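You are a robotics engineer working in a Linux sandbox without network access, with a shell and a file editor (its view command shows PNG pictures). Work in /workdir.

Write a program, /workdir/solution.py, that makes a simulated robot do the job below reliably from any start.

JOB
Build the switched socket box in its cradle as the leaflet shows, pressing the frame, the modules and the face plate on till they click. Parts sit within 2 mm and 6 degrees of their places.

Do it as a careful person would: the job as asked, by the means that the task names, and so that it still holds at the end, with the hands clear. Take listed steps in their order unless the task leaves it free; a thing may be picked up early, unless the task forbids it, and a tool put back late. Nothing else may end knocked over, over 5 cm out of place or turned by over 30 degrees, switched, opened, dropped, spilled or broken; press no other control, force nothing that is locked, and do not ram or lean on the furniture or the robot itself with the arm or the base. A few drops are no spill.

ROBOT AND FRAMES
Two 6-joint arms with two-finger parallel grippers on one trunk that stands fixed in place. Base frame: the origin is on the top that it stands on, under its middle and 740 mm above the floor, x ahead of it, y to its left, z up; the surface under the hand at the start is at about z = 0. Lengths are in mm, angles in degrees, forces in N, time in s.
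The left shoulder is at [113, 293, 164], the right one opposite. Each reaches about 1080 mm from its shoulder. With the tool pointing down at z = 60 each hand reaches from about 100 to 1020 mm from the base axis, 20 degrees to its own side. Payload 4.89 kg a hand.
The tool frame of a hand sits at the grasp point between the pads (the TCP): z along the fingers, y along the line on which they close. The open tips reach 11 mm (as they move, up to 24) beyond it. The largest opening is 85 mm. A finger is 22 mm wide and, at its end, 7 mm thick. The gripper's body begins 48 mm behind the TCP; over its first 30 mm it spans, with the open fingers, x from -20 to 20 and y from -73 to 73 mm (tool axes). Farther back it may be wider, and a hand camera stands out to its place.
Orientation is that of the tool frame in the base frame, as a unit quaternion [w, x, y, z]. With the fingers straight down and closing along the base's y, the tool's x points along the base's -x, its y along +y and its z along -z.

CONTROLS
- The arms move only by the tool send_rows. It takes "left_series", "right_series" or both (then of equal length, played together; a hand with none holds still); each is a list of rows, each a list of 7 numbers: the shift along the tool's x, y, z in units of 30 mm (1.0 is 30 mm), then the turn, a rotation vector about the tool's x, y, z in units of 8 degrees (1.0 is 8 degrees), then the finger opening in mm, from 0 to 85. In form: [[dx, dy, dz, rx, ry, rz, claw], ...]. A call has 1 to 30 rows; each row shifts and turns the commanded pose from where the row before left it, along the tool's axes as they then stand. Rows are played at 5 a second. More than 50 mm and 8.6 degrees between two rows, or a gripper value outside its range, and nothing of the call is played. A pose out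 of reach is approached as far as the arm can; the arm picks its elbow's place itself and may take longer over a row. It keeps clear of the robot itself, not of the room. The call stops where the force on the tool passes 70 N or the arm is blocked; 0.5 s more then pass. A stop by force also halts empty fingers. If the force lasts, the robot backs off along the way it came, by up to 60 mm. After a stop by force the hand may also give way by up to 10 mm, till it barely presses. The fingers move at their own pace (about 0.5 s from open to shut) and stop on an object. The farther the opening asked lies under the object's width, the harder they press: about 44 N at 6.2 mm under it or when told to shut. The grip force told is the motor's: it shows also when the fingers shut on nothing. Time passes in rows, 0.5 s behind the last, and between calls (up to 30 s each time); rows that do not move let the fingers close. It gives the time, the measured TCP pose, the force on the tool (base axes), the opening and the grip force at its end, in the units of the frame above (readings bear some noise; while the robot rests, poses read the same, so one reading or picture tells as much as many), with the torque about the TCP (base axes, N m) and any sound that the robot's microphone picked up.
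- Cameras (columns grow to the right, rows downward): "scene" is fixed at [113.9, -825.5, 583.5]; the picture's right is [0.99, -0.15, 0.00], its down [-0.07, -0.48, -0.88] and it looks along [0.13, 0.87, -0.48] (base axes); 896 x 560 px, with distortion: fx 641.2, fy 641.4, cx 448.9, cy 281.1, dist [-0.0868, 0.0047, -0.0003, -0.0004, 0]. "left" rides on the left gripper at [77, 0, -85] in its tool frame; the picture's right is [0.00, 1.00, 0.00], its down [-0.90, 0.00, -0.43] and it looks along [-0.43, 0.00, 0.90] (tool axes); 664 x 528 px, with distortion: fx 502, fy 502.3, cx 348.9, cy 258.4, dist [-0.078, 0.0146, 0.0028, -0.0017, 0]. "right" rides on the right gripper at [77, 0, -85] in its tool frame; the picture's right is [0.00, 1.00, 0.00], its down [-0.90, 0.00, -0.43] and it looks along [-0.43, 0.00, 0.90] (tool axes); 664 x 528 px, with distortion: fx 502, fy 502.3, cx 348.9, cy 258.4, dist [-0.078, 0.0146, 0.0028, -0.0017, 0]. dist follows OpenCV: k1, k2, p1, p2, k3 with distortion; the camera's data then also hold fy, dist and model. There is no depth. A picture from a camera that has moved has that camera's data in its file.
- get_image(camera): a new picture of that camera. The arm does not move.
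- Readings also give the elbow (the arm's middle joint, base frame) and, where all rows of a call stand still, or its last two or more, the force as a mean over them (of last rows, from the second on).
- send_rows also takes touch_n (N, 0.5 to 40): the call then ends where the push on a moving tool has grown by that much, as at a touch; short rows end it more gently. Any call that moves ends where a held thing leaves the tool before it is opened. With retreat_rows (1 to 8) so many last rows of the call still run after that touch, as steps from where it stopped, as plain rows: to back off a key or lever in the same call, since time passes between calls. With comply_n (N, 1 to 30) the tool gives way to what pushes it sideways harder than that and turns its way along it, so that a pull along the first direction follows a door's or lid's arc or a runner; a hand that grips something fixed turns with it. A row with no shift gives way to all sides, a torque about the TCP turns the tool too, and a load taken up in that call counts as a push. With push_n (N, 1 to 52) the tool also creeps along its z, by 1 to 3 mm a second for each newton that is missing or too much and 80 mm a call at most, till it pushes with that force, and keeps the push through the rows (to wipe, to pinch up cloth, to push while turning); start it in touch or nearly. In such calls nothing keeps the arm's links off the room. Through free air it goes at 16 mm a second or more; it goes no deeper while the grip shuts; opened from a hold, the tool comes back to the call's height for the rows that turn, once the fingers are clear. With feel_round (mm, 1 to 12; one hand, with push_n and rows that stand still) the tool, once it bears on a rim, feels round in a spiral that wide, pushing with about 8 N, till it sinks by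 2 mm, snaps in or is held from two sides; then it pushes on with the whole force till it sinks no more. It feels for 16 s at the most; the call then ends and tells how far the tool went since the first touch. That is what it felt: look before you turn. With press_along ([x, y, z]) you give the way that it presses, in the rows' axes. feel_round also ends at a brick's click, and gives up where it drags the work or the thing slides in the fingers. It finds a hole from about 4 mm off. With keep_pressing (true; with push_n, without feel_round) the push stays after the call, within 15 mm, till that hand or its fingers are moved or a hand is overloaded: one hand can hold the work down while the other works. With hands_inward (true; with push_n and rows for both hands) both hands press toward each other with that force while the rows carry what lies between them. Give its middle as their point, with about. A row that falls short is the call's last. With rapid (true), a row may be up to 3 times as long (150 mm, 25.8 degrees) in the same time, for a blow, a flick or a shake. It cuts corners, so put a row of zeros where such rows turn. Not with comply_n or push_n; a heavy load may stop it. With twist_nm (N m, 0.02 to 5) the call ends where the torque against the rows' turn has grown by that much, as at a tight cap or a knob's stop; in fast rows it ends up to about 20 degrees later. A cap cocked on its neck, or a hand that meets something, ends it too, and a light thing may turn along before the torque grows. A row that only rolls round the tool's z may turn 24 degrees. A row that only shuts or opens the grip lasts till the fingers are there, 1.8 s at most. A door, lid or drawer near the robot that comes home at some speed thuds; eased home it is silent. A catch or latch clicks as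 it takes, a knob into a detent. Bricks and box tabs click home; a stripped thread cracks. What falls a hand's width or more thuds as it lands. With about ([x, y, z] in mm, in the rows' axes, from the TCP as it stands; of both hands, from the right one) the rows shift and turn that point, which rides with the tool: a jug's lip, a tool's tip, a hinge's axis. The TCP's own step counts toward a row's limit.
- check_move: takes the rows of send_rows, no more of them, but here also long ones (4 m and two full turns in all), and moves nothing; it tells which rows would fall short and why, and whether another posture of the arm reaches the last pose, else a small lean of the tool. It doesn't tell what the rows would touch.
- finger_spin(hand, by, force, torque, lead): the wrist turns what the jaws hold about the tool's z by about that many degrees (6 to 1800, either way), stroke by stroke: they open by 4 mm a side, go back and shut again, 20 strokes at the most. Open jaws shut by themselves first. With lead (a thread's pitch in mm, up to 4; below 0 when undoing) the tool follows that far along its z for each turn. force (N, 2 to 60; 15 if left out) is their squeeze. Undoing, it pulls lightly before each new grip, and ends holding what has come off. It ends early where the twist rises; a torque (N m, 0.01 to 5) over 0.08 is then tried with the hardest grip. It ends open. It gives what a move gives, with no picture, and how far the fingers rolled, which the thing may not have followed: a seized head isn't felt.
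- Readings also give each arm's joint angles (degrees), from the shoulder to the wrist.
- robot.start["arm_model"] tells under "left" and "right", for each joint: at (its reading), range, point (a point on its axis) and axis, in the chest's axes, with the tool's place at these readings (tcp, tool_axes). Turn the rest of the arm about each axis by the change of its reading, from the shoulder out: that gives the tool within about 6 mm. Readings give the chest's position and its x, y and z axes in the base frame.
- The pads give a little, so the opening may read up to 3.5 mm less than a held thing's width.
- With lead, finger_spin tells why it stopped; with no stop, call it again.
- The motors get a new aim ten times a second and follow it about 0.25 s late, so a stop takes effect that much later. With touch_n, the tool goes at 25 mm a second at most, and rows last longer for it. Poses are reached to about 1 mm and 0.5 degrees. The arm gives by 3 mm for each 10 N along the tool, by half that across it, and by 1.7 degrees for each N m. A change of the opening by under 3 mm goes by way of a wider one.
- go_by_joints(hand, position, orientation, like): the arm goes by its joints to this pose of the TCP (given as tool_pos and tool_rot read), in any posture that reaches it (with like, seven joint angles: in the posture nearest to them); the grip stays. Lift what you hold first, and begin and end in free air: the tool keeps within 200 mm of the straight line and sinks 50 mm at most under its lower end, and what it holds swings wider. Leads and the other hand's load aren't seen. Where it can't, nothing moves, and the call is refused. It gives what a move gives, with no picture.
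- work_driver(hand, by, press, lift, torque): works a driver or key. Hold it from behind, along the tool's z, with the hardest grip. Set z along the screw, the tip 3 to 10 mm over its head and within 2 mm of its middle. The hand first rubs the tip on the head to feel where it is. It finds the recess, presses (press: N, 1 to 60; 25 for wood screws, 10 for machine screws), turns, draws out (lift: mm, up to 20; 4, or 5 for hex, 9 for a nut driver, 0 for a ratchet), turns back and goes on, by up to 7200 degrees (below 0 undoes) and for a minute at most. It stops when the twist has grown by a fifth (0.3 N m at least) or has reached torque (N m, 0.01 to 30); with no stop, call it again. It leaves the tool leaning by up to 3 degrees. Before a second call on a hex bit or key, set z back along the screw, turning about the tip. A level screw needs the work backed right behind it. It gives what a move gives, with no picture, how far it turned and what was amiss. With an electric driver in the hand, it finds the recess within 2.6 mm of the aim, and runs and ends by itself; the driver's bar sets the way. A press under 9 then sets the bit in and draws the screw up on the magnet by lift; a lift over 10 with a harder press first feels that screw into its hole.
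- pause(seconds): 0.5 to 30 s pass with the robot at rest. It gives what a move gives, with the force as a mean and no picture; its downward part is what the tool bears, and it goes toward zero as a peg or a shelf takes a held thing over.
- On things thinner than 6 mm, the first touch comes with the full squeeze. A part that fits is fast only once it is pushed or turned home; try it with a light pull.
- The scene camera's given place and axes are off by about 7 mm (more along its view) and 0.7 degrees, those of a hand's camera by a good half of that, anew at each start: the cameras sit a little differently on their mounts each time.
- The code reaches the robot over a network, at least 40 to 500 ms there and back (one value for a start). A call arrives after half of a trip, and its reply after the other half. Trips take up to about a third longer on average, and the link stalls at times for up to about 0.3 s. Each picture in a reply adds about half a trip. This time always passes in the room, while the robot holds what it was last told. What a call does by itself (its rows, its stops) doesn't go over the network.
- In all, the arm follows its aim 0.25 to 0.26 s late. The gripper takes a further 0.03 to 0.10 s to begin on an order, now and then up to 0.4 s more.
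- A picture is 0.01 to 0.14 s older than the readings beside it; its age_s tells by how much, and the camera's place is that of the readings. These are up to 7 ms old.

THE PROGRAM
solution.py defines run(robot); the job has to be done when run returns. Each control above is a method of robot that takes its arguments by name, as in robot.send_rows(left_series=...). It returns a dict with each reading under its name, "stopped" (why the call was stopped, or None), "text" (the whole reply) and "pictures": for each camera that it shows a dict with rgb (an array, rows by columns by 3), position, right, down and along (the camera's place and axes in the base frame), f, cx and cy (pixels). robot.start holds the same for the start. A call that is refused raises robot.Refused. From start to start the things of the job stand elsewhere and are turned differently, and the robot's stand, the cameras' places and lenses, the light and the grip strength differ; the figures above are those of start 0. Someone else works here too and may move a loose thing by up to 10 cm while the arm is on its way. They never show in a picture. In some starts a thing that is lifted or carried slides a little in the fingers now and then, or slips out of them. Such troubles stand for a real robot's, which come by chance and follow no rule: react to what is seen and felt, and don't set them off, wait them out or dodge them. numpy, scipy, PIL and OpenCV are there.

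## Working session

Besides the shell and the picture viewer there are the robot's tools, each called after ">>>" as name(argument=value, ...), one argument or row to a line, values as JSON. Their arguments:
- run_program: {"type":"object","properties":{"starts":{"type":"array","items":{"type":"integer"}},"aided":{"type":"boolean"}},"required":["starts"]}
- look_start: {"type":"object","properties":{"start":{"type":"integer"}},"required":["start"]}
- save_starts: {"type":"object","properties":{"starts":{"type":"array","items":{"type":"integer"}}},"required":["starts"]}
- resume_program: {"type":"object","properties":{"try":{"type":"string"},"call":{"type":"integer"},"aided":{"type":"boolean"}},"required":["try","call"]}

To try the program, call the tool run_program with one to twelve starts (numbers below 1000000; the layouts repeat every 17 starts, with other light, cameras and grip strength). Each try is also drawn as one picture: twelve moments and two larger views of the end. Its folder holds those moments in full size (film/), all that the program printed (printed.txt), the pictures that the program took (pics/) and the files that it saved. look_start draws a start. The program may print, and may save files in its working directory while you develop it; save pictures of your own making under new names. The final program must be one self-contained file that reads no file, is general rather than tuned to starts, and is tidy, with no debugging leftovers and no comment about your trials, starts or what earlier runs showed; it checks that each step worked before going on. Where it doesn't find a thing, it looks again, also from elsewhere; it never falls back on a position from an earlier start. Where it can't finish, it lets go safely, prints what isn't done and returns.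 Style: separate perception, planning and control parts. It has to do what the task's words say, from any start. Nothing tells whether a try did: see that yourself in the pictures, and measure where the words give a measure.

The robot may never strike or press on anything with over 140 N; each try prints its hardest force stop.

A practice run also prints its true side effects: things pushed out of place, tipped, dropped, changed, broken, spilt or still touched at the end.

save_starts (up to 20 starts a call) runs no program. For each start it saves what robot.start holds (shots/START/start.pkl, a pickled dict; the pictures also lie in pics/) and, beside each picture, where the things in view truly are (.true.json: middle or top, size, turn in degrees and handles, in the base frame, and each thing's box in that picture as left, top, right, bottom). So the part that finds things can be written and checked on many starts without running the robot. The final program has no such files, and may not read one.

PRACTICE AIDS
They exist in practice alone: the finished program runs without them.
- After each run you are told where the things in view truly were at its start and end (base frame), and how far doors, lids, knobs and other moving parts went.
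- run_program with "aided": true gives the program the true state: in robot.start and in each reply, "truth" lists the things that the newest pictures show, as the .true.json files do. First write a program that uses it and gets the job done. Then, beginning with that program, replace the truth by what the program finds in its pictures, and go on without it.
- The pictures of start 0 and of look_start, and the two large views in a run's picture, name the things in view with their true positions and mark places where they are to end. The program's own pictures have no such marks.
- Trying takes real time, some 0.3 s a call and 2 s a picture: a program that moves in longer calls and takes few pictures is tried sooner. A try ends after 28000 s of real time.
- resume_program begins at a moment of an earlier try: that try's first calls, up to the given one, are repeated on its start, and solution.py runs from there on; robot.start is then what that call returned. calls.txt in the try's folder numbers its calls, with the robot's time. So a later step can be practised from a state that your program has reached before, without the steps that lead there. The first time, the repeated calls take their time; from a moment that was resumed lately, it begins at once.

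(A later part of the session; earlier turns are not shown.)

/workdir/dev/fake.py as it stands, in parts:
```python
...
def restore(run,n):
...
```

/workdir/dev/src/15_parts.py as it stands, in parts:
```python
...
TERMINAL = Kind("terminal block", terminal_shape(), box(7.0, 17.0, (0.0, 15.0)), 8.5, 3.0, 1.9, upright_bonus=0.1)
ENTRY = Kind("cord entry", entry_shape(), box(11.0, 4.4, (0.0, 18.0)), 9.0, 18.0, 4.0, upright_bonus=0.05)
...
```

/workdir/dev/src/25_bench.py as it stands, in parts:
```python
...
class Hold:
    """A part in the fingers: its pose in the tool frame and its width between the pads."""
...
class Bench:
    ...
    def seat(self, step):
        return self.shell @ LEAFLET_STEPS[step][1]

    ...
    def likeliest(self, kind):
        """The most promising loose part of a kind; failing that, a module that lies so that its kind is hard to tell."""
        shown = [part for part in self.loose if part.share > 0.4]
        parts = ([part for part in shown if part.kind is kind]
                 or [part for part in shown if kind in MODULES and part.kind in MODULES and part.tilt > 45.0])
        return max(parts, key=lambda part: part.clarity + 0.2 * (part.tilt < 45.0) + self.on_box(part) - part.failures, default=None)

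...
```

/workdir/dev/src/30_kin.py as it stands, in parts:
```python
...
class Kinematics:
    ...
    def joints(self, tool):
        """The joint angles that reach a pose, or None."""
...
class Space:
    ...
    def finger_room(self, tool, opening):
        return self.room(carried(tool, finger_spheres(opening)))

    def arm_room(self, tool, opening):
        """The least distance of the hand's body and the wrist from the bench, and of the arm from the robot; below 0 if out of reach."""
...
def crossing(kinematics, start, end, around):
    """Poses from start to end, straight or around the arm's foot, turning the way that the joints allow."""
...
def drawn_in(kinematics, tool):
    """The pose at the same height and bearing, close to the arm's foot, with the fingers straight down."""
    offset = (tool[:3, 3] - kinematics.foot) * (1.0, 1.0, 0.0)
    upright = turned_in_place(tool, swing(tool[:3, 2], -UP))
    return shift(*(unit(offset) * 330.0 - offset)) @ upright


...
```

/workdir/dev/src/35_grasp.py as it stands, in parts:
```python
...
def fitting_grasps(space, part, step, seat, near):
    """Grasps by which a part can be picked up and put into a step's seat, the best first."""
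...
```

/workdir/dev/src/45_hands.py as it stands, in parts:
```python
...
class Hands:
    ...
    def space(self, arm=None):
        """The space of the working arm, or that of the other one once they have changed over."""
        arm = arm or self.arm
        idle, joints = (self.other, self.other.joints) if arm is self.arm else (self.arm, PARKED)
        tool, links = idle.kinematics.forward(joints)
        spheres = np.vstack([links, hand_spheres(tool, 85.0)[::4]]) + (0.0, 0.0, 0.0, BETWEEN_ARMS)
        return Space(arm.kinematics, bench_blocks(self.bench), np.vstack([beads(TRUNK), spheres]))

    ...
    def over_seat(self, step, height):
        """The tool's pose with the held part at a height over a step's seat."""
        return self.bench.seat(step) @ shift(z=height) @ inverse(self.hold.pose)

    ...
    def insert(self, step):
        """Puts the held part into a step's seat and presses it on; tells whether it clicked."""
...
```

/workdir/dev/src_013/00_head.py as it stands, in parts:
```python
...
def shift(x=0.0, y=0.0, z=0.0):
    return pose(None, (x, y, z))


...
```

```bash
cd /workdir/dev; W=190 ./L 017_start112 45 165 | grep -v "let_go\|  *! row" ; echo; W=250 ./L 017_start116 110 140
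```

```text
 47 71 sought None
 47 71 leaflet P[409. -22. 0.] h-1.5 board P[185.1 -24.9 9. ] h-90.1
 47 71 <face plate [ 299. -243. 16.] t0 c0.91 e0.92 s0.9>
 47 71 <switch [296. 19. 24.] t0 c0.83 e0.98 s1.0>
 47 71 <outlet [ 327. -162. 23.] t0 c0.89 e0.95 s1.0>
 47 71 <outlet [431. 463. 13.] t0 c0.42 e0.30 s0.5>
 47 71 <frame [255. 164. 22.] t0 c0.81 e0.82 s1.0>
 47 71 <outlet [420. 554. 10.] t83 c0.61 e0.24 s0.5>
 47 71 <term [353. 93. 7.] t180 c0.73 e0.63 s1.0>
 47 71 <entry [162. 525. 9.] t0 c0.46 e0.50 s0.5>
 47 71 <switch [130. 93. 24.] t0 c0.79 e0.91 s1.0>
 47 71 <outlet [251. 542. 19.] t81 c0.71 e0.02 s0.3>
 47 71 <entry [122. 304. 9.] t0 c0.68 e0.77 s1.0>
 47 71 <entry [ 21. -112. 9.] t0 c0.63 e0.98 s1.0>
 47 71 <outlet [ 412. -554. 14.] t0 c0.51 e0.30 s1.0>
 47 71 <outlet [ 431. -478. 13.] t0 c0.41 e0.30 s0.4>
 47 71 fetch 0
 47 71 inspect <term [353. 93. 7.] t180 c0.73 e0.63 s1.0>
 53 80 examined [V50 V53] <term [354. 94. 7.] t90 c0.67 e0.54 s1.0 I>h-65.3 T[ 0.4 -0. -0.1] yaw-110 tilt90
 53 80 pick <term [354. 94. 7.] t90 c0.67 e0.54 s1.0 I> G(w34 g48 [18. 0. 10.] rest[ 1. -0. -0.])
 56 90 part V56 True <term [354. 94. 7.] t90 c0.68 e0.45 s1.0> h-63.5 T[ 0.1 -0.1 0.2] yaw-110 tilt90
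 63 99 hold V63 q0.52/0.68 in tool [-4.8 -0.1 20.2] pitch89.1 h-36.7 T[-1.4 1.1 -1.8] yaw-111 tilt90
 63 99 picked True right 33.7
 63 99 lay_down P[ 7.6 -0.1 7.1] z[-1. 0. -0.] h134.5
 66 104 hold V66 q0.61/0.62 in tool [-4.7 -0.1 20.2] pitch89.1 h-127.6 T[-0.5 0.9 -2.1] yaw-150 tilt89
 69 110 inspect <term [260. -30. 16.] t91 c0.50 e0.50 s1.0>
 75 116 examined [V72 V75] <term [262. -32. 16.] t90 c0.58 e0.64 s1.0 I>h-105.5 T[-0. -0.2 0.4] yaw-151 tilt90
 75 116 pick <term [262. -32. 16.] t90 c0.58 e0.64 s1.0 I> G(w34 g48 [20. 0. 23.] rest[0. 0. 1.])
 78 129 part V78 True <term [262. -33. 16.] t90 c0.31 e0.64 s1.0> h-123.6 T[ 0.1 -0.5 0.2] yaw-151 tilt90
 83 136 hold V83 q0.42/0.57 in tool [-2. -0.2 24.2] pitch55.2 h120.2 T[ 0.6 -1.3 0.7] yaw-151 tilt90
 83 136 picked True right 34.1
 83 136 lay_down P[ 0. 0. -0.2] h0.0
 87 148 hold V87 q0.45/0.71 in tool [-3.2 -0.1 26.1] pitch58.3 h-40.3 T[-0.5 -0.2 -0.5] yaw50 tilt4
 90 154 inspect <term [260. -30. 16.] t0 c0.50 e0.50 s1.0>
 96 161 examined [V93 V96] <term [263. -31. 17.] t0 c0.64 e0.89 s1.0 I>h139.0 T[-0.4 -0.2 -0.3] yaw49 tilt0
 96 161 pick <term [263. -31. 17.] t0 c0.64 e0.89 s1.0 I> G(w34 g41 [-0. 0. 25.] rest[0. 0. 1.])
 101 179 part V101 True <term [262. -31. 17.] t0 c0.61 e0.79 s1.0> h138.9 T[-0.7 0.5 0.1] yaw49 tilt0
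 106 186 hold V106 q0.68/0.67 in tool [ 0.2 -0.1 17. ] pitch-0.4 h139.3 T[-0.8 0.7 -0.2] yaw50 tilt1
 106 186 picked True right 34.0
 106 186 lay_down P[ 0. 0. -0.2] h0.0
 109 189 hold V109 q0.67/0.69 in tool [ 0.2 -0.1 17. ] pitch-0.4 h119.8 T[-0. 1.1 0.2] yaw30 tilt1
 112 196 inspect <term [260. -30. 16.] t0 c0.50 e0.50 s1.0>
 118 201 examined [V115 V118] <term [262. -31. 17.] t0 c0.60 e0.78 s1.0 I>h119.9 T[-0.2 -0.2 0.4] yaw30 tilt0
 118 201 pick <term [262. -31. 17.] t0 c0.60 e0.78 s1.0 I> G(w34 g48 [ 0. 0. 25.] rest[0. 0. 1.])
 121 212 part V121 True <term [262. -31. 17.] t1 c0.60 e0.84 s1.0> h120.0 T[-0. -0.2 0.4] yaw30 tilt0
 126 219 hold V126 q0.69/0.72 in tool [ 0.3 -0.1 18. ] pitch0.5 h120.1 T[ 0.3 -0.2 0.7] yaw30 tilt0
 126 219 picked True right 34.2
 126 219 lay_down P[ 0. 0. -0.2] h0.0
 129 222 hold V129 q0.66/0.72 in tool [ 0.3 -0.1 18. ] pitch0.5 h120.0 T[0.3 0.3 0.9] yaw30 tilt1
 132 228 inspect <term [260. -30. 16.] t0 c0.50 e0.50 s1.0>
 138 233 examined [V135 V138] <term [262. -30. 17.] t0 c0.60 e0.74 s1.0 I>h119.9 T[ 0. -0.4 0.3] yaw30 tilt0
 138 233 pick <term [262. -30. 17.] t0 c0.60 e0.74 s1.0 I> G(w34 g48 [-0. 0. 25.] rest[0. 0. 1.])
 141 244 part V141 True <term [262. -30. 17.] t0 c0.62 e0.83 s1.0> h120.0 T[0.1 0.1 0.1] yaw30 tilt0
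 145 250 hold V145 q0.70/0.69 in tool [-0.9 -0.1 17.3] pitch-0.0 h119.7 T[-0.5 0.3 -0.1] yaw30 tilt2
 145 250 picked True right 33.9
 145 250 lay_down P[ 0. 0. -0.2] h0.0
 148 253 hold V148 q0.71/0.70 in tool [-0.9 -0.1 17.3] pitch-0.0 h119.7 T[-0.3 1. -0.1] yaw30 tilt2
 151 260 SETBACK Setback('the term does not come to stand upright')
 151 260 fetch 0
 151 260 inspect <term [260. -30. 16.] t0 c0.50 e0.50 s1.0>
 157 265 examined [V154 V157] <term [262. -31. 17.] t0 c0.60 e0.77 s1.0 I>h119.5 T[-0.3 0.1 0. ] yaw30 tilt0
 157 265 pick <term [262. -31. 17.] t0 c0.60 e0.77 s1.0 I> G(w34 g48 [ 0. 0. 25.] rest[0. 0. 1.])
 160 278 part V160 True <term [262. -31. 17.] t0 c0.65 e0.83 s1.0> h119.3 T[0.5 0.1 0.4] yaw30 tilt0
 164 284 hold V164 q0.56/0.68 in tool [-0.4 -0.1 17.6] pitch1.2 h119.4 T[-0.8 0.5 0.4] yaw29 tilt0
 164 284 picked True right 33.8
 164 284 lay_down P[ 0. 0. -0.2] h0.0

 110 182 lined [-0.5 0.2 21.9 -0. -0.1 0.1]
 111 184 ! row 7 (right) [] [256.6, 2.7, 67.4] [0.3, -0.2, -0.7] 8.4
 113 186 hold V113 q0.52/0.54 in tool [-1. 0.2 24.4] pitch0.3 h-89.7 T[-0.6 0.7 -1.5] yaw-90 tilt0
 113 186 shell V113 q0.60 P[284.9 -25.2 9.1] h-89.7
 114 188 lined [ 0.2 -0.3 21.4 -0. -0.1 0. ]
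 115 190 ! row 6 (right) [] [256.3, 1.8, 68.5] [0.4, 0.9, 0.2] 8.4
 115 190 feel_for_opening
 116 194 ! row 5 (right) it sank and bears again, or is held from two sides; the com [] [256.6, 2.5, 52.9] [-1.3, 0.5, 2.6] 8.4
 116 194 let_go 8.0
 118 197 inserted False
 118 197 secure 1
 124 202 shell V124 q0.72 P[285.3 -25.4 9.1] h-90.0
 124 202 state 1 [V121 V124] SEATED <entry [256. 2. 30.] t0 c0.51 e0.70 s0.9> <entry [256. 2. 30.] t0 c0.51 e0.70 s0.9> [ 0.3 -0.2 -0.5 -0.2 -0.2 0.5]
 124 202 fetch 2
 124 202 inspect <entry [205. 337. 8.] t0 c0.68 e0.97 s1.0>
 130 210 examined [V127 V130] <entry [205. 336. 9.] t0 c0.70 e0.85 s1.0 I>h172.9 T[-0.1 0.3 -0.5] yaw-7 tilt0
 130 210 pick <entry [205. 336. 9.] t0 c0.70 e0.85 s1.0 I> G(w9 g23 [-4. 0. 35.])
 133 218 part V133 True <entry [205. 336. 8.] t0 c0.67 e0.76 s1.0> h172.9 T[-0.1 0.3 -0.5] yaw-7 tilt0
 138 224 hold V138 q0.68/0.68 in tool [ 0.5 0.3 25.9] pitch-10.0 h-7.0 T[-1. -0.3 -0.4] yaw-7 tilt0
 138 224 picked True right 8.6
 138 224 insert 2
 138 224 no way P[256.8 -57.4 95.6] z[ 0. 0.2 -1. ] h-90.0
 138 224 SETBACK Setback('there is no way to the box with the entry')
 139 224 hold V139 q0.65/0.67 in tool [ 0.5 0.2 25.9] pitch-10.0 h-7.0 T[-1. -0.3 -0.4] yaw-7 tilt0
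 139 224 lay_down P[0. 0. 0.] h0.0
 139 224 no way P[293.8 88.8 55.5] z[-0.2 0.1 -1. ] h-20.0
 139 224 no way P[294. 90.2 55.5] z[-0.2 0. -1. ] h-0.0
 139 224 no way P[293.2 87.6 55.5] z[-0.1 0.1 -1. ] h-40.0
 139 224 no way P[293.7 91.6 55.5] z[-0.2 -0.1 -1. ] h20.0
 139 224 no way P[292.9 92.7 55.5] z[-0.1 -0.1 -1. ] h40.0
 139 224 no way P[292.2 86.6 55.5] z[-0.1 0.2 -1. ] h-60.0
 139 224 no way P[290.9 86.1 55.5] z[-0. 0.2 -1. ] h-80.0
 139 224 no way P[289.5 86. 55.5] z[ 0. 0.2 -1. ] h-100.0
 139 224 no way P[288.2 86.4 55.5] z[ 0.1 0.1 -1. ] h-120.0
 139 224 no way P[287.1 87.3 55.5] z[ 0.1 0.1 -1. ] h-140.0
 139 224 no way P[286.3 88.4 55.5] z[ 0.2 0.1 -1. ] h-160.0
 139 224 no way P[286. 89.8 55.5] z[ 0.2 -0. -1. ] h180.0
 139 224 SETBACK Setback('there is no place to lay the entry')
 140 224 hold V140 q0.69/0.68 in tool [ 0.5 0.2 25.9] pitch-10.0 h-7.0 T[-1. -0.3 -0.4] yaw-7 tilt0
 140 224 lay_down P[0. 0. 0.] h0.0
 140 224 no way P[293.8 88.8 55.5] z[-0.2 0.1 -1. ] h-20.0
 140 224 no way P[294. 90.2 55.5] z[-0.2 0. -1. ] h-0.0
 140 224 no way P[293.2 87.6 55.5] z[-0.1 0.1 -1. ] h-40.0
 140 224 no way P[293.7 91.5 55.5] z[-0.2 -0.1 -1. ] h20.0
 140 224 no way P[292.9 92.7 55.5] z[-0.1 -0.1 -1. ] h40.0
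 140 224 no way P[292.2 86.6 55.5] z[-0.1 0.2 -1. ] h-60.0
 140 224 no way P[290.9 86.1 55.5] z[-0. 0.2 -1. ] h-80.0
 140 224 no way P[289.5 86. 55.5] z[ 0. 0.2 -1. ] h-100.0
 140 224 no way P[288.2 86.4 55.5] z[ 0.1 0.1 -1. ] h-120.0
 140 224 no way P[287.1 87.3 55.5] z[ 0.1 0.1 -1. ] h-140.0
 140 224 no way P[286.3 88.5 55.5] z[ 0.2 0.1 -1. ] h-160.0
 140 224 no way P[286. 89.8 55.5] z[ 0.2 -0. -1. ] h180.0
 140 224 SETBACK Setback('there is no place to lay the entry')
```

```bash
cd /workdir/dev; cat > /tmp/q.py <<'E'
import sys; sys.path.insert(0,'/workdir/dev')
from fake import *
r,j,R=restore('017_start112',121);h=j.hands;b=j.bench
for p in b.loose: print(p.kind.name,p.middle,round(p.tilt),round(p.colours,2),round(p.edges,2))
p=b.likeliest(TERMINAL)
print([next(fitting_grasps(h.space(a),p,0,b.seat(0),a.tool),None) is not None for a in (h.arm,h.other)])
b.loose=[q for q in b.loose if q.edges>.45]
print([next(fitting_grasps(h.space(a),p,0,b.seat(0),a.tool),None) is not None for a in (h.arm,h.other)])
r,j,R=restore('017_start116',139);h=j.hands;b=j.bench; x=R[139]; h.hold=Hold(ENTRY,*x['hold'][1:])
S=h.space(); T=h.arm.tool; print(T[:3,3],T[:3,2],S.kinematics.joints(T))
for z in (0,20,45,90,150,230):
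    t=shift(z=z)@T; print(z,S.arm_room(t,8.8),S.finger_room(t,8.8),S.kinematics.joints(t),S.arm_room(drawn_in(S.kinematics,t),8.8))
g=h.over_seat(2,40); print(g[:3,3],S.kinematics.joints(g))
for z in (0,45,150):
  for around in (0,1):
    c=crossing(S.kinematics,shift(z=z+10)@T,shift(z=z)@g,around); print(z,around,[int(S.arm_room(t,8.8)) for t in c])
E
python3 /tmp/q.py
```

```text
face plate [ 298.98 -243.47   16.46] 0 0.91 0.92
outlet [ 327.06 -162.27   22.56] 0 0.89 0.95
outlet [430.53 463.22  13.4 ] 0 0.42 0.3
frame [254.85 164.15  22.24] 0 0.81 0.82
outlet [419.7  554.17   9.99] 83 0.61 0.24
cord entry [162.1  525.33   8.84] 0 0.46 0.5
switch [130.15  92.84  23.96] 0 0.79 0.91
outlet [250.78 542.22  19.06] 81 0.71 0.02
cord entry [122.17 304.14   8.88] 0 0.68 0.77
cord entry [  20.93 -111.52    8.88] 0 0.63 0.98
outlet [ 412.36 -553.7    13.54] 0 0.51 0.3
outlet [ 430.59 -478.     13.43] 0 0.41 0.3
frame [185.48 -24.49  14.94] 0 0.35 0.23
switch [296.33  18.81  24.05] 0 0.85 0.88
terminal block [261.75 -31.22  17.36] 0 0.6 0.78
[False, False]
[True, True]
[208.1 336.5  50.2] [-0.18  0.02 -0.98] [  65.84   46.41   68.18  111.39   80.29 -107.41]
0 16.38376028975442 24.619951785246286 [  65.84   46.41   68.18  111.39   80.29 -107.41] 38.026669677518285
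20 9.751900566313395 40.0 [  65.84   45.25   67.14  109.19   80.29 -107.41] 40.0
45 5.1858685096386665 40.0 [  65.84   43.93   65.62  106.35   80.29 -107.41] 40.0
90 10.940476553184538 40.0 [  65.84   41.97   62.22  100.99   80.29 -107.41] 40.0
150 12.407876171993891 40.0 [  65.84   40.28   56.21   93.29   80.29 -107.41] 40.0
230 5.87715055357414 40.0 [  65.84   40.11   44.78   81.69   80.29 -107.41] 40.0
[256.76 -57.41  95.58] [ 37.69  -5.07 137.46 138.59  82.19 -51.91]
0 0 [13, 40, 40, 40, 40, 40, 40, 40, 40, 40, 40]
0 1 [13, 40, 40, 40, 40, 40, 40, 40, 40, 40, 40]
45 0 [4, 40, 40, 40, 40, 40, 40, 40, 40, 40, 40]
45 1 [4, 40, 40, 40, 40, 40, 40, 40, 40, 40, 40]
150 0 [12, 40, 40, 40, 40, 40, 40, 40, 40, 40, 40]
150 1 [12, 40, 40, 40, 40, 40, 40, 40, 40, 40, 40]
```

```bash
cd /workdir/dev; for r in 106 108 119 114; do echo "== $r"; W=200 ./L 017_start$r | grep -B9 -A4 "SETBACK" | grep -v "let_go\|no way" | grep -v "^--" | head -$([ $r = 114 ] && echo 52 || echo 24); done
```

```text
== 106
 156 241 state 2 [V153 V156] SEATED <entry [255. -2. 31.] t0 c0.51 e0.78 s0.9> <entry [255. -2. 31.] t0 c0.51 e0.78 s0.9> [-0.6 -0. 1. 0.3 0. 0.2]
 156 241 secure 0
 162 250 shell V162 q0.72 P[284.8 25.6 9.1] h-89.8
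 162 250 state 0 [V159 V162] ENTERED <term [287. 26. 21.] t0 c0.29 e0.83 s1.0> <term [287. 26. 21.] t0 c0.30 e0.83 s1.0> [-0.2 0.3 1.5 0.2 -0.4 0.1]
 162 250 press 0
 166 259 ! row 10 (right) [] [287.1, 26.2, 50.8] [0.5, 0.3, 0.6] 0.0
 167 261 pressed True
 173 266 shell V173 q0.72 P[284.6 25.1 9. ] h-90.0
 173 266 state 0 [V170 V173] ENTERED <term [286. 26. 21.] t0 c0.39 e0.79 s1.0> <term [286. 26. 21.] t0 c0.39 e0.79 s1.0> [-0.4 0.5 1.4 -0.1 0.3 0. ]
 173 266 SETBACK Setback('the term is not in its place')
 173 266 fetch 0
 173 266 inspect <term [287. 26. 20.] t0 c0.46 e0.84 s1.0>
 179 276 examined [V176 V179] <term [286. 26. 20.] t0 c0.38 e0.77 s1.0 I>h-0.1 T[ 0.4 -0.3 0.4] yaw-90 tilt0
 179 276 pick <term [286. 26. 20.] t0 c0.38 e0.77 s1.0 I> G(w34 g48 [-0. 0. 30.])
== 108
 359 517 SETBACK Setback('there is no place to lay the switch')
 361 530 hold V361 q0.70/0.71 in tool [ 1.8 -0.5 17.3] pitch-27.6 h35.8 T[-2. -0.9 -0.2] yaw-144 tilt0
 361 530 lay_down P[ 0. 0. -0.2] h0.0
 364 535 hold V364 q0.76/0.70 in tool [ 1.8 -0.5 17.3] pitch-27.7 h39.8 T[-1.5 -1.1 0.2] yaw-140 tilt2
 365 538 ! row 10 (left) [] [177.6, -205.2, 31.3] [0.3, 0.2, 0.4] 40.0
== 119
 206 305 ! row 9 (right) ['heard: snap'] [284.7, 74.9, 62.5] [0.3, 0.5, -0.1] 52.9
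 207 308 ! row 7 (right) [] [284.8, 74.9, 62.2] [-0.1, 0.1, 1.5] 52.9
 209 311 inserted True
 209 311 fetch 4
 209 311 inspect <switch [359. -87. 24.] t0 c0.75 e0.92 s1.0>
 215 316 examined [V212 V215] <switch [359. -88. 24.] t0 c0.84 e0.83 s1.0 I>h171.3 T[ 0.1 -0.1 0.3] yaw-9 tilt0
 215 316 pick <switch [359. -88. 24.] t0 c0.84 e0.83 s1.0 I> G(w40 g54 [-2. -0. 43.])
 218 322 part V218 True <switch [359. -88. 24.] t1 c0.88 e0.95 s1.0> h171.4 T[ 0.3 -0.1 0.4] yaw-9 tilt0
 223 331 SETBACK Setback('the fingers did not close on the switch')
 224 332 fetch 4
 224 332 inspect <switch [359. -88. 24.] t1 c0.84 e0.83 s1.0>
 230 338 examined [V227 V230]
 230 338 inspect <switch [ 305. -158. 24.] t0 c0.85 e0.71 s1.0>
 274 418 inspect <switch [170. 60. 15.] t0 c0.50 e0.50 s1.0>
 280 426 examined [V277 V280] <switch [171. 62. 15.] t0 c0.61 e0.83 s1.0 I>h79.7 T[-0.5 0.4 0.3] yaw80 tilt0
 280 426 pick <switch [171. 62. 15.] t0 c0.61 e0.83 s1.0 I> G(w40 g54 [ 2. 0. 43.])
 283 432 part V283 True <switch [171. 62. 15.] t0 c0.67 e0.87 s1.0> h79.7 T[-0.1 0.4 0.1] yaw80 tilt0
 288 440 hold V288 q0.93/0.94 in tool [ 1.7 0.1 28. ] pitch0.9 h79.6 T[0.4 0.6 0.2] yaw79 tilt0
 288 440 picked True right 39.8
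 288 440 insert 5
 290 443 ! row 10 (right) the held thing left the tool; the commanded pose is now th [] [203.8, 64.2, 116.2] [-1.0, 0.4, 0.2] 28.1
 290 443 SETBACK Setback('the switch has slipped out of the fingers')
 293 446 sought None
 293 446 fetch 5
== 114
 237 371 inspect <outlet [320. -60. 19.] t83 c0.50 e0.50 s1.0>
 243 376 examined [V240 V243] <outlet [320. -60. 19.] t83 c0.59 e0.64 s1.0 I>h-141.6 T[0.2 0.7 0.3] yaw40 tilt84
 243 376 pick <outlet [320. -60. 19.] t83 c0.59 e0.64 s1.0 I> G(w40 g54 [14. 0. 29.] rest[0. 0. 1.])
 246 386 part V246 True <outlet [321. -60. 19.] t83 c0.65 e0.54 s1.0> h-141.3 T[0.6 0.8 0.3] yaw40 tilt84
 252 393 hold V252 q0.63/0.66 in tool [-0.1 0. 20.3] pitch-41.5 h-141.8 T[0.3 0.9 0.7] yaw40 tilt84
 252 393 picked True right 39.8
 252 393 lay_down P[ 0. 0. -0.2] h0.0
 254 402 ! row 30 (right) the held thing left the tool; the commanded pose is now th [] [327.9, -49.0, 51.2] [-0.5, -0.2, 0.5] 28.0
 254 402 SETBACK Setback('the outlet has slipped out of the fingers')
 257 407 sought None
 257 407 fetch 5
 257 407 inspect <outlet [285. -88. 19.] t83 c0.70 e0.68 s1.0>
 263 414 examined [V260 V263] <outlet [285. -88. 19.] t83 c0.62 e0.63 s1.0 I>h-3.0 T[-0.8 0.4 0.2] yaw177 tilt84
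 263 414 pick <outlet [285. -88. 19.] t83 c0.62 e0.63 s1.0 I> G(w40 g54 [31. 0. 28.] rest[0. 0. 1.])
 267 428 part V267 False <outlet [285. -88. 19.] t83 c-0.06 e0.99 s0.1> h-3.0 T[-0.8 0.4 0.2] yaw177 tilt84
 267 428 SETBACK Setback('the outlet no longer lies where it was seen')
 268 430 fetch 5
 268 430 inspect <outlet [285. -88. 19.] t83 c0.62 e0.63 s1.0>
 274 436 examined [V271 V274] <outlet [285. -88. 19.] t83 c0.64 e0.57 s1.0 I>h-2.8 T[-0.8 0.4 0.4] yaw177 tilt84
 274 436 pick <outlet [285. -88. 19.] t83 c0.64 e0.57 s1.0 I> G(w34 g48 [16. 0. 6.] rest[1. 0. 0.])
 277 447 part V277 True <outlet [285. -88. 19.] t83 c0.70 e0.60 s0.8> h-1.6 T[-0.6 0.2 0.3] yaw177 tilt84
 282 454 hold V282 q0.70/0.79 in tool [ 9.1 0.1 15.1] pitch83.4 h-1.8 T[ 0.2 0.3 -0. ] yaw177 tilt84
 282 454 picked True right 33.9
 282 454 lay_down P[13.6 0. 8.4] z[-1. 0. 0.1] h0.0
 285 459 ! row 2 (right) [] [330.1, -90.4, 54.5] [-0.3, -1.0, 1.3] 22.2
 285 459 SETBACK Setback('the outlet has slipped out of the fingers')
 288 461 sought None
 288 461 fetch 5
 288 461 inspect <outlet [325. -91. 19.] t83 c0.71 e0.77 s1.0>
 294 469 examined [V291 V294] <outlet [325. -91. 19.] t84 c0.73 e0.69 s1.0 I>h-1.7 T[-0.2 -0.1 0.5] yaw178 tilt84
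 294 469 pick <outlet [325. -91. 19.] t84 c0.73 e0.69 s1.0 I> G(w40 g54 [14. 0. 29.] rest[0. 0. 1.])
 298 483 part V298 False <outlet [325. -91. 19.] t84 c-0.99 e0.00 s1.0> h-1.7 T[-22.2 -81.1 0.5] yaw174 tilt84
 298 483 SETBACK Setback('the outlet no longer lies where it was seen')
 299 485 fetch 5
 299 485 inspect <outlet [325. -91. 19.] t84 c0.73 e0.69 s1.0>
 305 491 examined [V302 V305]
 305 491 inspect <outlet [347. -10. 19.] t83 c0.72 e0.78 s1.0>
```

```bash
cd /workdir/dev; W=200 ./L 017_start106 52 90; W=200 ./L 017_start106 179 200;  W=200 ./L 017_start108 335 359 | head -30; python3 rv.py 017_start114 267 282; grep -c "! " ../runs/017*/log.txt | tr '\n' ' '; grep -h "check:\|go_back\|feel_for" ../runs/017*/log.txt | cut -c1-200
```

```text
 53 82 examined [V50 V53] <term [ 131. -157. 8.] t0 c0.61 e0.71 s1.0 I>h-2.3 T[ 0.2 -0.2 0.1] yaw-93 tilt0
 53 82 pick <term [ 131. -157. 8.] t0 c0.61 e0.71 s1.0 I> G(w34 g48 [ 4. 0. 31.])
 56 91 part V56 True <term [ 131. -157. 9.] t0 c0.70 e0.76 s1.0> h-2.5 T[-0. 0. 0.6] yaw-93 tilt0
 62 99 hold V62 q0.75/0.77 in tool [ 0.2 0. 24. ] pitch10.2 h-2.6 T[0.8 0.4 1. ] yaw-93 tilt0
 62 99 picked True right 34.0
 62 99 insert 0
 65 104 hold V65 q0.69/0.80 in tool [ 0.1 0. 24. ] pitch10.2 h0.2 T[0.2 0. 0.9] yaw-90 tilt1
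 65 104 shell V65 q0.86 P[285.2 25.1 9.1] z[ 0. -0. 1.] h-89.9
 67 107 hold V67 q0.74/0.78 in tool [ 0.1 0.1 24. ] pitch10.3 h0.3 T[ 1.1 -0. 0.8] yaw-90 tilt1
 67 107 shell V67 q0.91 P[285.7 25.1 9.2] h-89.8
 69 110 lined [ 0.1 -0.4 6.2 -0. -0.1 -0. ]
 70 112 ! row 5 (right) [] [291.7, 25.1, 44.3] [0.8, 0.1, -0.6] 34.0
 70 112 let_go 8.0
 72 115 inserted False
 72 115 secure 0
 78 120 shell V78 q0.73 P[285.1 24.7 9. ] h-90.0
 78 120 state 0 [V75 V78] ENTERED <term [287. 25. 20.] t1 c0.38 e0.79 s1.0> <term [287. 25. 20.] t1 c0.38 e0.79 s1.0> [-0.2 0.6 1.3 -0.2 0.5 0.1]
 78 120 press 0
 82 130 ! row 10 (right) [] [287.5, 25.2, 50.8] [0.4, 0.4, 0.3] 0.0
 83 132 pressed True
 89 137 shell V89 q0.74 P[285. 25.1 8.9] z[ 0. -0. 1.] h-90.0
 89 137 state 0 [V86 V89] SEATED <term [287. 25. 20.] t1 c0.34 e0.79 s1.0> <term [287. 25. 20.] t1 c0.34 e0.79 s1.0> [-0.2 0.1 1. -0.1 1.2 0.1]
 89 137 fetch 1
 89 137 inspect <entry [188. -44. 8.] t0 c0.72 e0.94 s1.0>
 179 276 examined [V176 V179] <term [286. 26. 20.] t0 c0.38 e0.77 s1.0 I>h-0.1 T[ 0.4 -0.3 0.4] yaw-90 tilt0
 179 276 pick <term [286. 26. 20.] t0 c0.38 e0.77 s1.0 I> G(w34 g48 [-0. 0. 30.])
 182 286 part V182 True <term [286. 26. 21.] t1 c0.41 e0.79 s1.0> h-0.0 T[ 0.2 -0.4 0.7] yaw-90 tilt0
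 187 293 hold V187 q0.55/0.71 in tool [-1.5 0.2 22.6] pitch1.6 h-0.2 T[0.3 0.1 0.6] yaw-90 tilt0
 187 293 picked True right 34.1
 187 293 insert 0
 190 296 hold V190 q0.70/0.71 in tool [-1.5 0.2 22.6] pitch1.6 h-0.2 T[0.3 0.2 0.8] yaw-90 tilt1
 190 296 shell V190 q0.66 P[284.7 25.7 9.2] h-89.9
 192 299 hold V192 q0.70/0.71 in tool [-1.5 0.2 22.6] pitch1.6 h0.4 T[0.3 0. 0.3] yaw-89 tilt2
 192 299 shell V192 q0.69 P[284.8 25.5 9.2] z[ 0. -0. 1.] h-89.8
 195 303 lined [ 0.6 -0.1 7. -0.3 -0.1 -0.4]
 196 305 ! row 5 (right) [] [286.4, 25.5, 42.5] [-0.3, 0.0, -0.2] 34.1
 196 305 let_go 8.0
 198 308 inserted False
 198 308 secure 0
 345 497 sought <switch [ 144. -338. 15.] t0 c0.79 e0.84 s1.0>
 345 497 inspect <switch [ 144. -338. 15.] t0 c0.79 e0.84 s1.0>
 351 503 examined [V348 V351] <switch [ 144. -340. 15.] t0 c0.77 e0.73 s1.0 I>h36.0 T[ 0. -0.6 -0.1] yaw-144 tilt0
 351 503 pick <switch [ 144. -340. 15.] t0 c0.77 e0.73 s1.0 I> G(w40 g54 [ 5. 0. 31.] rest[0. 0. 1.])
 354 511 part V354 True <switch [ 143. -339. 14.] t1 c0.71 e0.66 s0.6> h36.0 T[-1. -0.5 -0.6] yaw-144 tilt0
 359 517 hold V359 q0.69/0.71 in tool [ 1.8 -0.5 17.3] pitch-27.7 h35.8 T[-1.7 -0.3 -0.6] yaw-144 tilt0
 359 517 picked True left 40.0
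 359 517 lay_down P[ 0. 0. -0.2] h0.0
 359 517 no way P[ 175.2 -206.3 43. ] z[-0.4 -0.3 -0.9] h40.0
 359 517 no way P[ 176.2 -208.3 43. ] z[-0.4 -0.2 -0.9] h20.0
 359 517 no way P[ 176.4 -210.5 43. ] z[-0.5 0. -0.9] h0.0
 359 517 no way P[ 173.6 -204.7 43. ] z[-0.2 -0.4 -0.9] h60.0
 359 517 no way P[ 175.9 -212.6 43. ] z[-0.4 0.2 -0.9] h-20.0
 359 517 no way P[ 171.6 -203.8 43. ] z[-0.1 -0.5 -0.9] h80.0
 359 517 no way P[ 174.6 -214.5 43. ] z[-0.4 0.3 -0.9] h-40.0
 359 517 no way P[ 169.4 -203.6 43. ] z[ 0.1 -0.5 -0.9] h100.0
 359 517 no way P[ 167.2 -204.2 43. ] z[ 0.2 -0.4 -0.9] h120.0
 359 517 no way P[ 163.6 -209.5 43. ] z[ 0.5 -0. -0.9] h-180.0
 359 517 no way P[ 163.8 -211.7 43. ] z[ 0.4 0.2 -0.9] h-160.0
 359 517 no way P[ 176.4 -180.5 43. ] z[-0.5 0. -0.9] h0.0
 359 517 SETBACK Setback('there is no place to lay the switch')
../runs/017_start103/log.txt:22 ../runs/017_start106/log.txt:22 ../runs/017_start108/log.txt:22 ../runs/017_start109/log.txt:16 ../runs/017_start110/log.txt:21 ../runs/017_start112/log.txt:58 ../runs/017_start113/log.txt:22 ../runs/017_start114/log.txt:24 ../runs/017_start115/log.txt:16 ../runs/017_start116/log.txt:5 ../runs/017_start119/log.txt:20 ../runs/017_start122/log.txt:19  141   221   feel_for_opening
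 101   171   feel_for_opening
 134   230   feel_for_opening
 104   163   feel_for_opening
 145   236   feel_for_opening
 214   326        check: right hand would fall short: row 3, 4, 5, 6, 7 (row 3: the arm would meet the robot's body; short by 2.0 mm and 5.0 degrees; another posture of the arm reaches the last pose)
 215   326        check: right hand would fall short: row 4, 5, 6, 7 (row 4: the arm would meet the robot's body; short by 5.0 mm and 11.0 degrees; another posture of the arm reaches the last pose)
 216   326        check: right hand would fall short: row 4, 5, 6, 7, 8, 9 (row 4: the arm would meet the robot's body; short by 4.0 mm and 10.0 degrees; another posture of the arm reaches the last po
 217   326        check: right hand would fall short: row 4, 5, 6, 7, 8, 9 (row 4: the arm would meet the robot's body; short by 4.0 mm and 8.0 degrees; another posture of the arm reaches the last pos
 115   190   feel_for_opening
  53    82        check: right hand would fall short: row 6 (row 6: the arm would meet the robot's body; short by 8.0 mm and 0.0 degrees; no clear posture reaches the last pose from here; it does with
  54    82        check: right hand would fall short: row 6 (row 6: the arm would meet the robot's body; short by 8.0 mm and 0.0 degrees; no clear posture reaches the last pose from here; it does with
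  55    82        check: right hand would fall short: row 7 (row 7: the arm would meet the robot's body; short by 8.0 mm and 0.0 degrees; no clear posture reaches the last pose from here; it does with
  56    82        check: right hand would fall short: row 7 (row 7: the arm would meet the robot's body; short by 8.0 mm and 0.0 degrees; no clear posture reaches the last pose from here; it does with
  57    82        check: right hand would fall short: row 24 (row 24: the arm would meet the robot's body; short by 6.0 mm and 0.0 degrees; no clear posture reaches the last pose from here; it does wi
  58    82        check: right hand would fall short: row 24 (row 24: the arm would meet the robot's body; short by 6.0 mm and 0.0 degrees; no clear posture reaches the last pose from here; it does wi
  59    82        check: right hand would fall short: row 25 (row 25: the arm would meet the robot's body; short by 5.0 mm and 0.0 degrees; no clear posture reaches the last pose from here; it does wi
  60    82        check: right hand would fall short: row 25 (row 25: the arm would meet the robot's body; short by 6.0 mm and 0.0 degrees; no clear posture reaches the last pose from here; it does wi
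  61    82        check: right hand would fall short: row 25 (row 25: the arm would meet the robot's body; short by 12.0 mm and 0.0 degrees; no clear posture reaches the last pose from here; it does w
  62    82        check: right hand would fall short: row 25 (row 25: the arm would meet the robot's body; short by 12.0 mm and 0.0 degrees; no clear posture reaches the last pose from here; it does w
  63    82        check: right hand would fall short: row 26 (row 26: the arm would meet the robot's body; short by 11.0 mm and 0.0 degrees; no clear posture reaches the last pose from here; it does w
  64    82        check: right hand would fall short: row 26 (row 26: the arm would meet the robot's body; short by 11.0 mm and 0.0 degrees; no clear posture reaches the last pose from here; it does w
  65    82        check: right hand would fall short: row 6 (row 6: the arm would meet the robot's body; short by 13.0 mm and 0.0 degrees; no clear posture reaches the last pose from here; it does wit
  66    82        check: right hand would fall short: row 6 (row 6: the arm would meet the robot's body; short by 13.0 mm and 0.0 degrees; no clear posture reaches the last pose from here; it does wit
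  67    82        check: right hand would fall short: row 7 (row 7: the arm would meet the robot's body; short by 13.0 mm and 0.0 degrees; no clear posture reaches the last pose from here; it does wit
  68    82        check: right hand would fall short: row 7 (row 7: the arm would meet the robot's body; short by 13.0 mm and 0.0 degrees; no clear posture reaches the last pose from here; it does wit
  69    82        check: right hand would fall short: row 24 (row 24: the arm would meet the robot's body; short by 12.0 mm and 0.0 degrees; no clear posture reaches the last pose from here; it does w
  70    82        check: right hand would fall short: row 24 (row 24: the arm would meet the robot's body; short by 12.0 mm and 0.0 degrees; no clear posture reaches the last pose from here; it does w
  71    82        check: right hand would fall short: row 25 (row 25: the arm would meet the robot's body; short by 10.0 mm and 0.0 degrees; no clear posture reaches the last pose from here; it does w
  72    82        check: right hand would fall short: row 25 (row 25: the arm would meet the robot's body; short by 10.0 mm and 0.0 degrees; no clear posture reaches the last pose from here; it does w
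  73    82        check: right hand would fall short: row 6 (row 6: the arm would meet the robot's body; short by 12.0 mm and 0.0 degrees; no clear posture reaches the last pose from here; it does wit
  74    82        check: right hand would fall short: row 6 (row 6: the arm would meet the robot's body; short by 12.0 mm and 0.0 degrees; no clear posture reaches the last pose from here; it does wit
  75    82        check: right hand would fall short: row 7 (row 7: the arm would meet the robot's body; short by 12.0 mm and 0.0 degrees; no clear posture reaches the last pose from here; it does wit
  76    82        check: right hand would fall short: row 7 (row 7: the arm would meet the robot's body; short by 12.0 mm and 0.0 degrees; no clear posture reaches the last pose from here; it does wit
```

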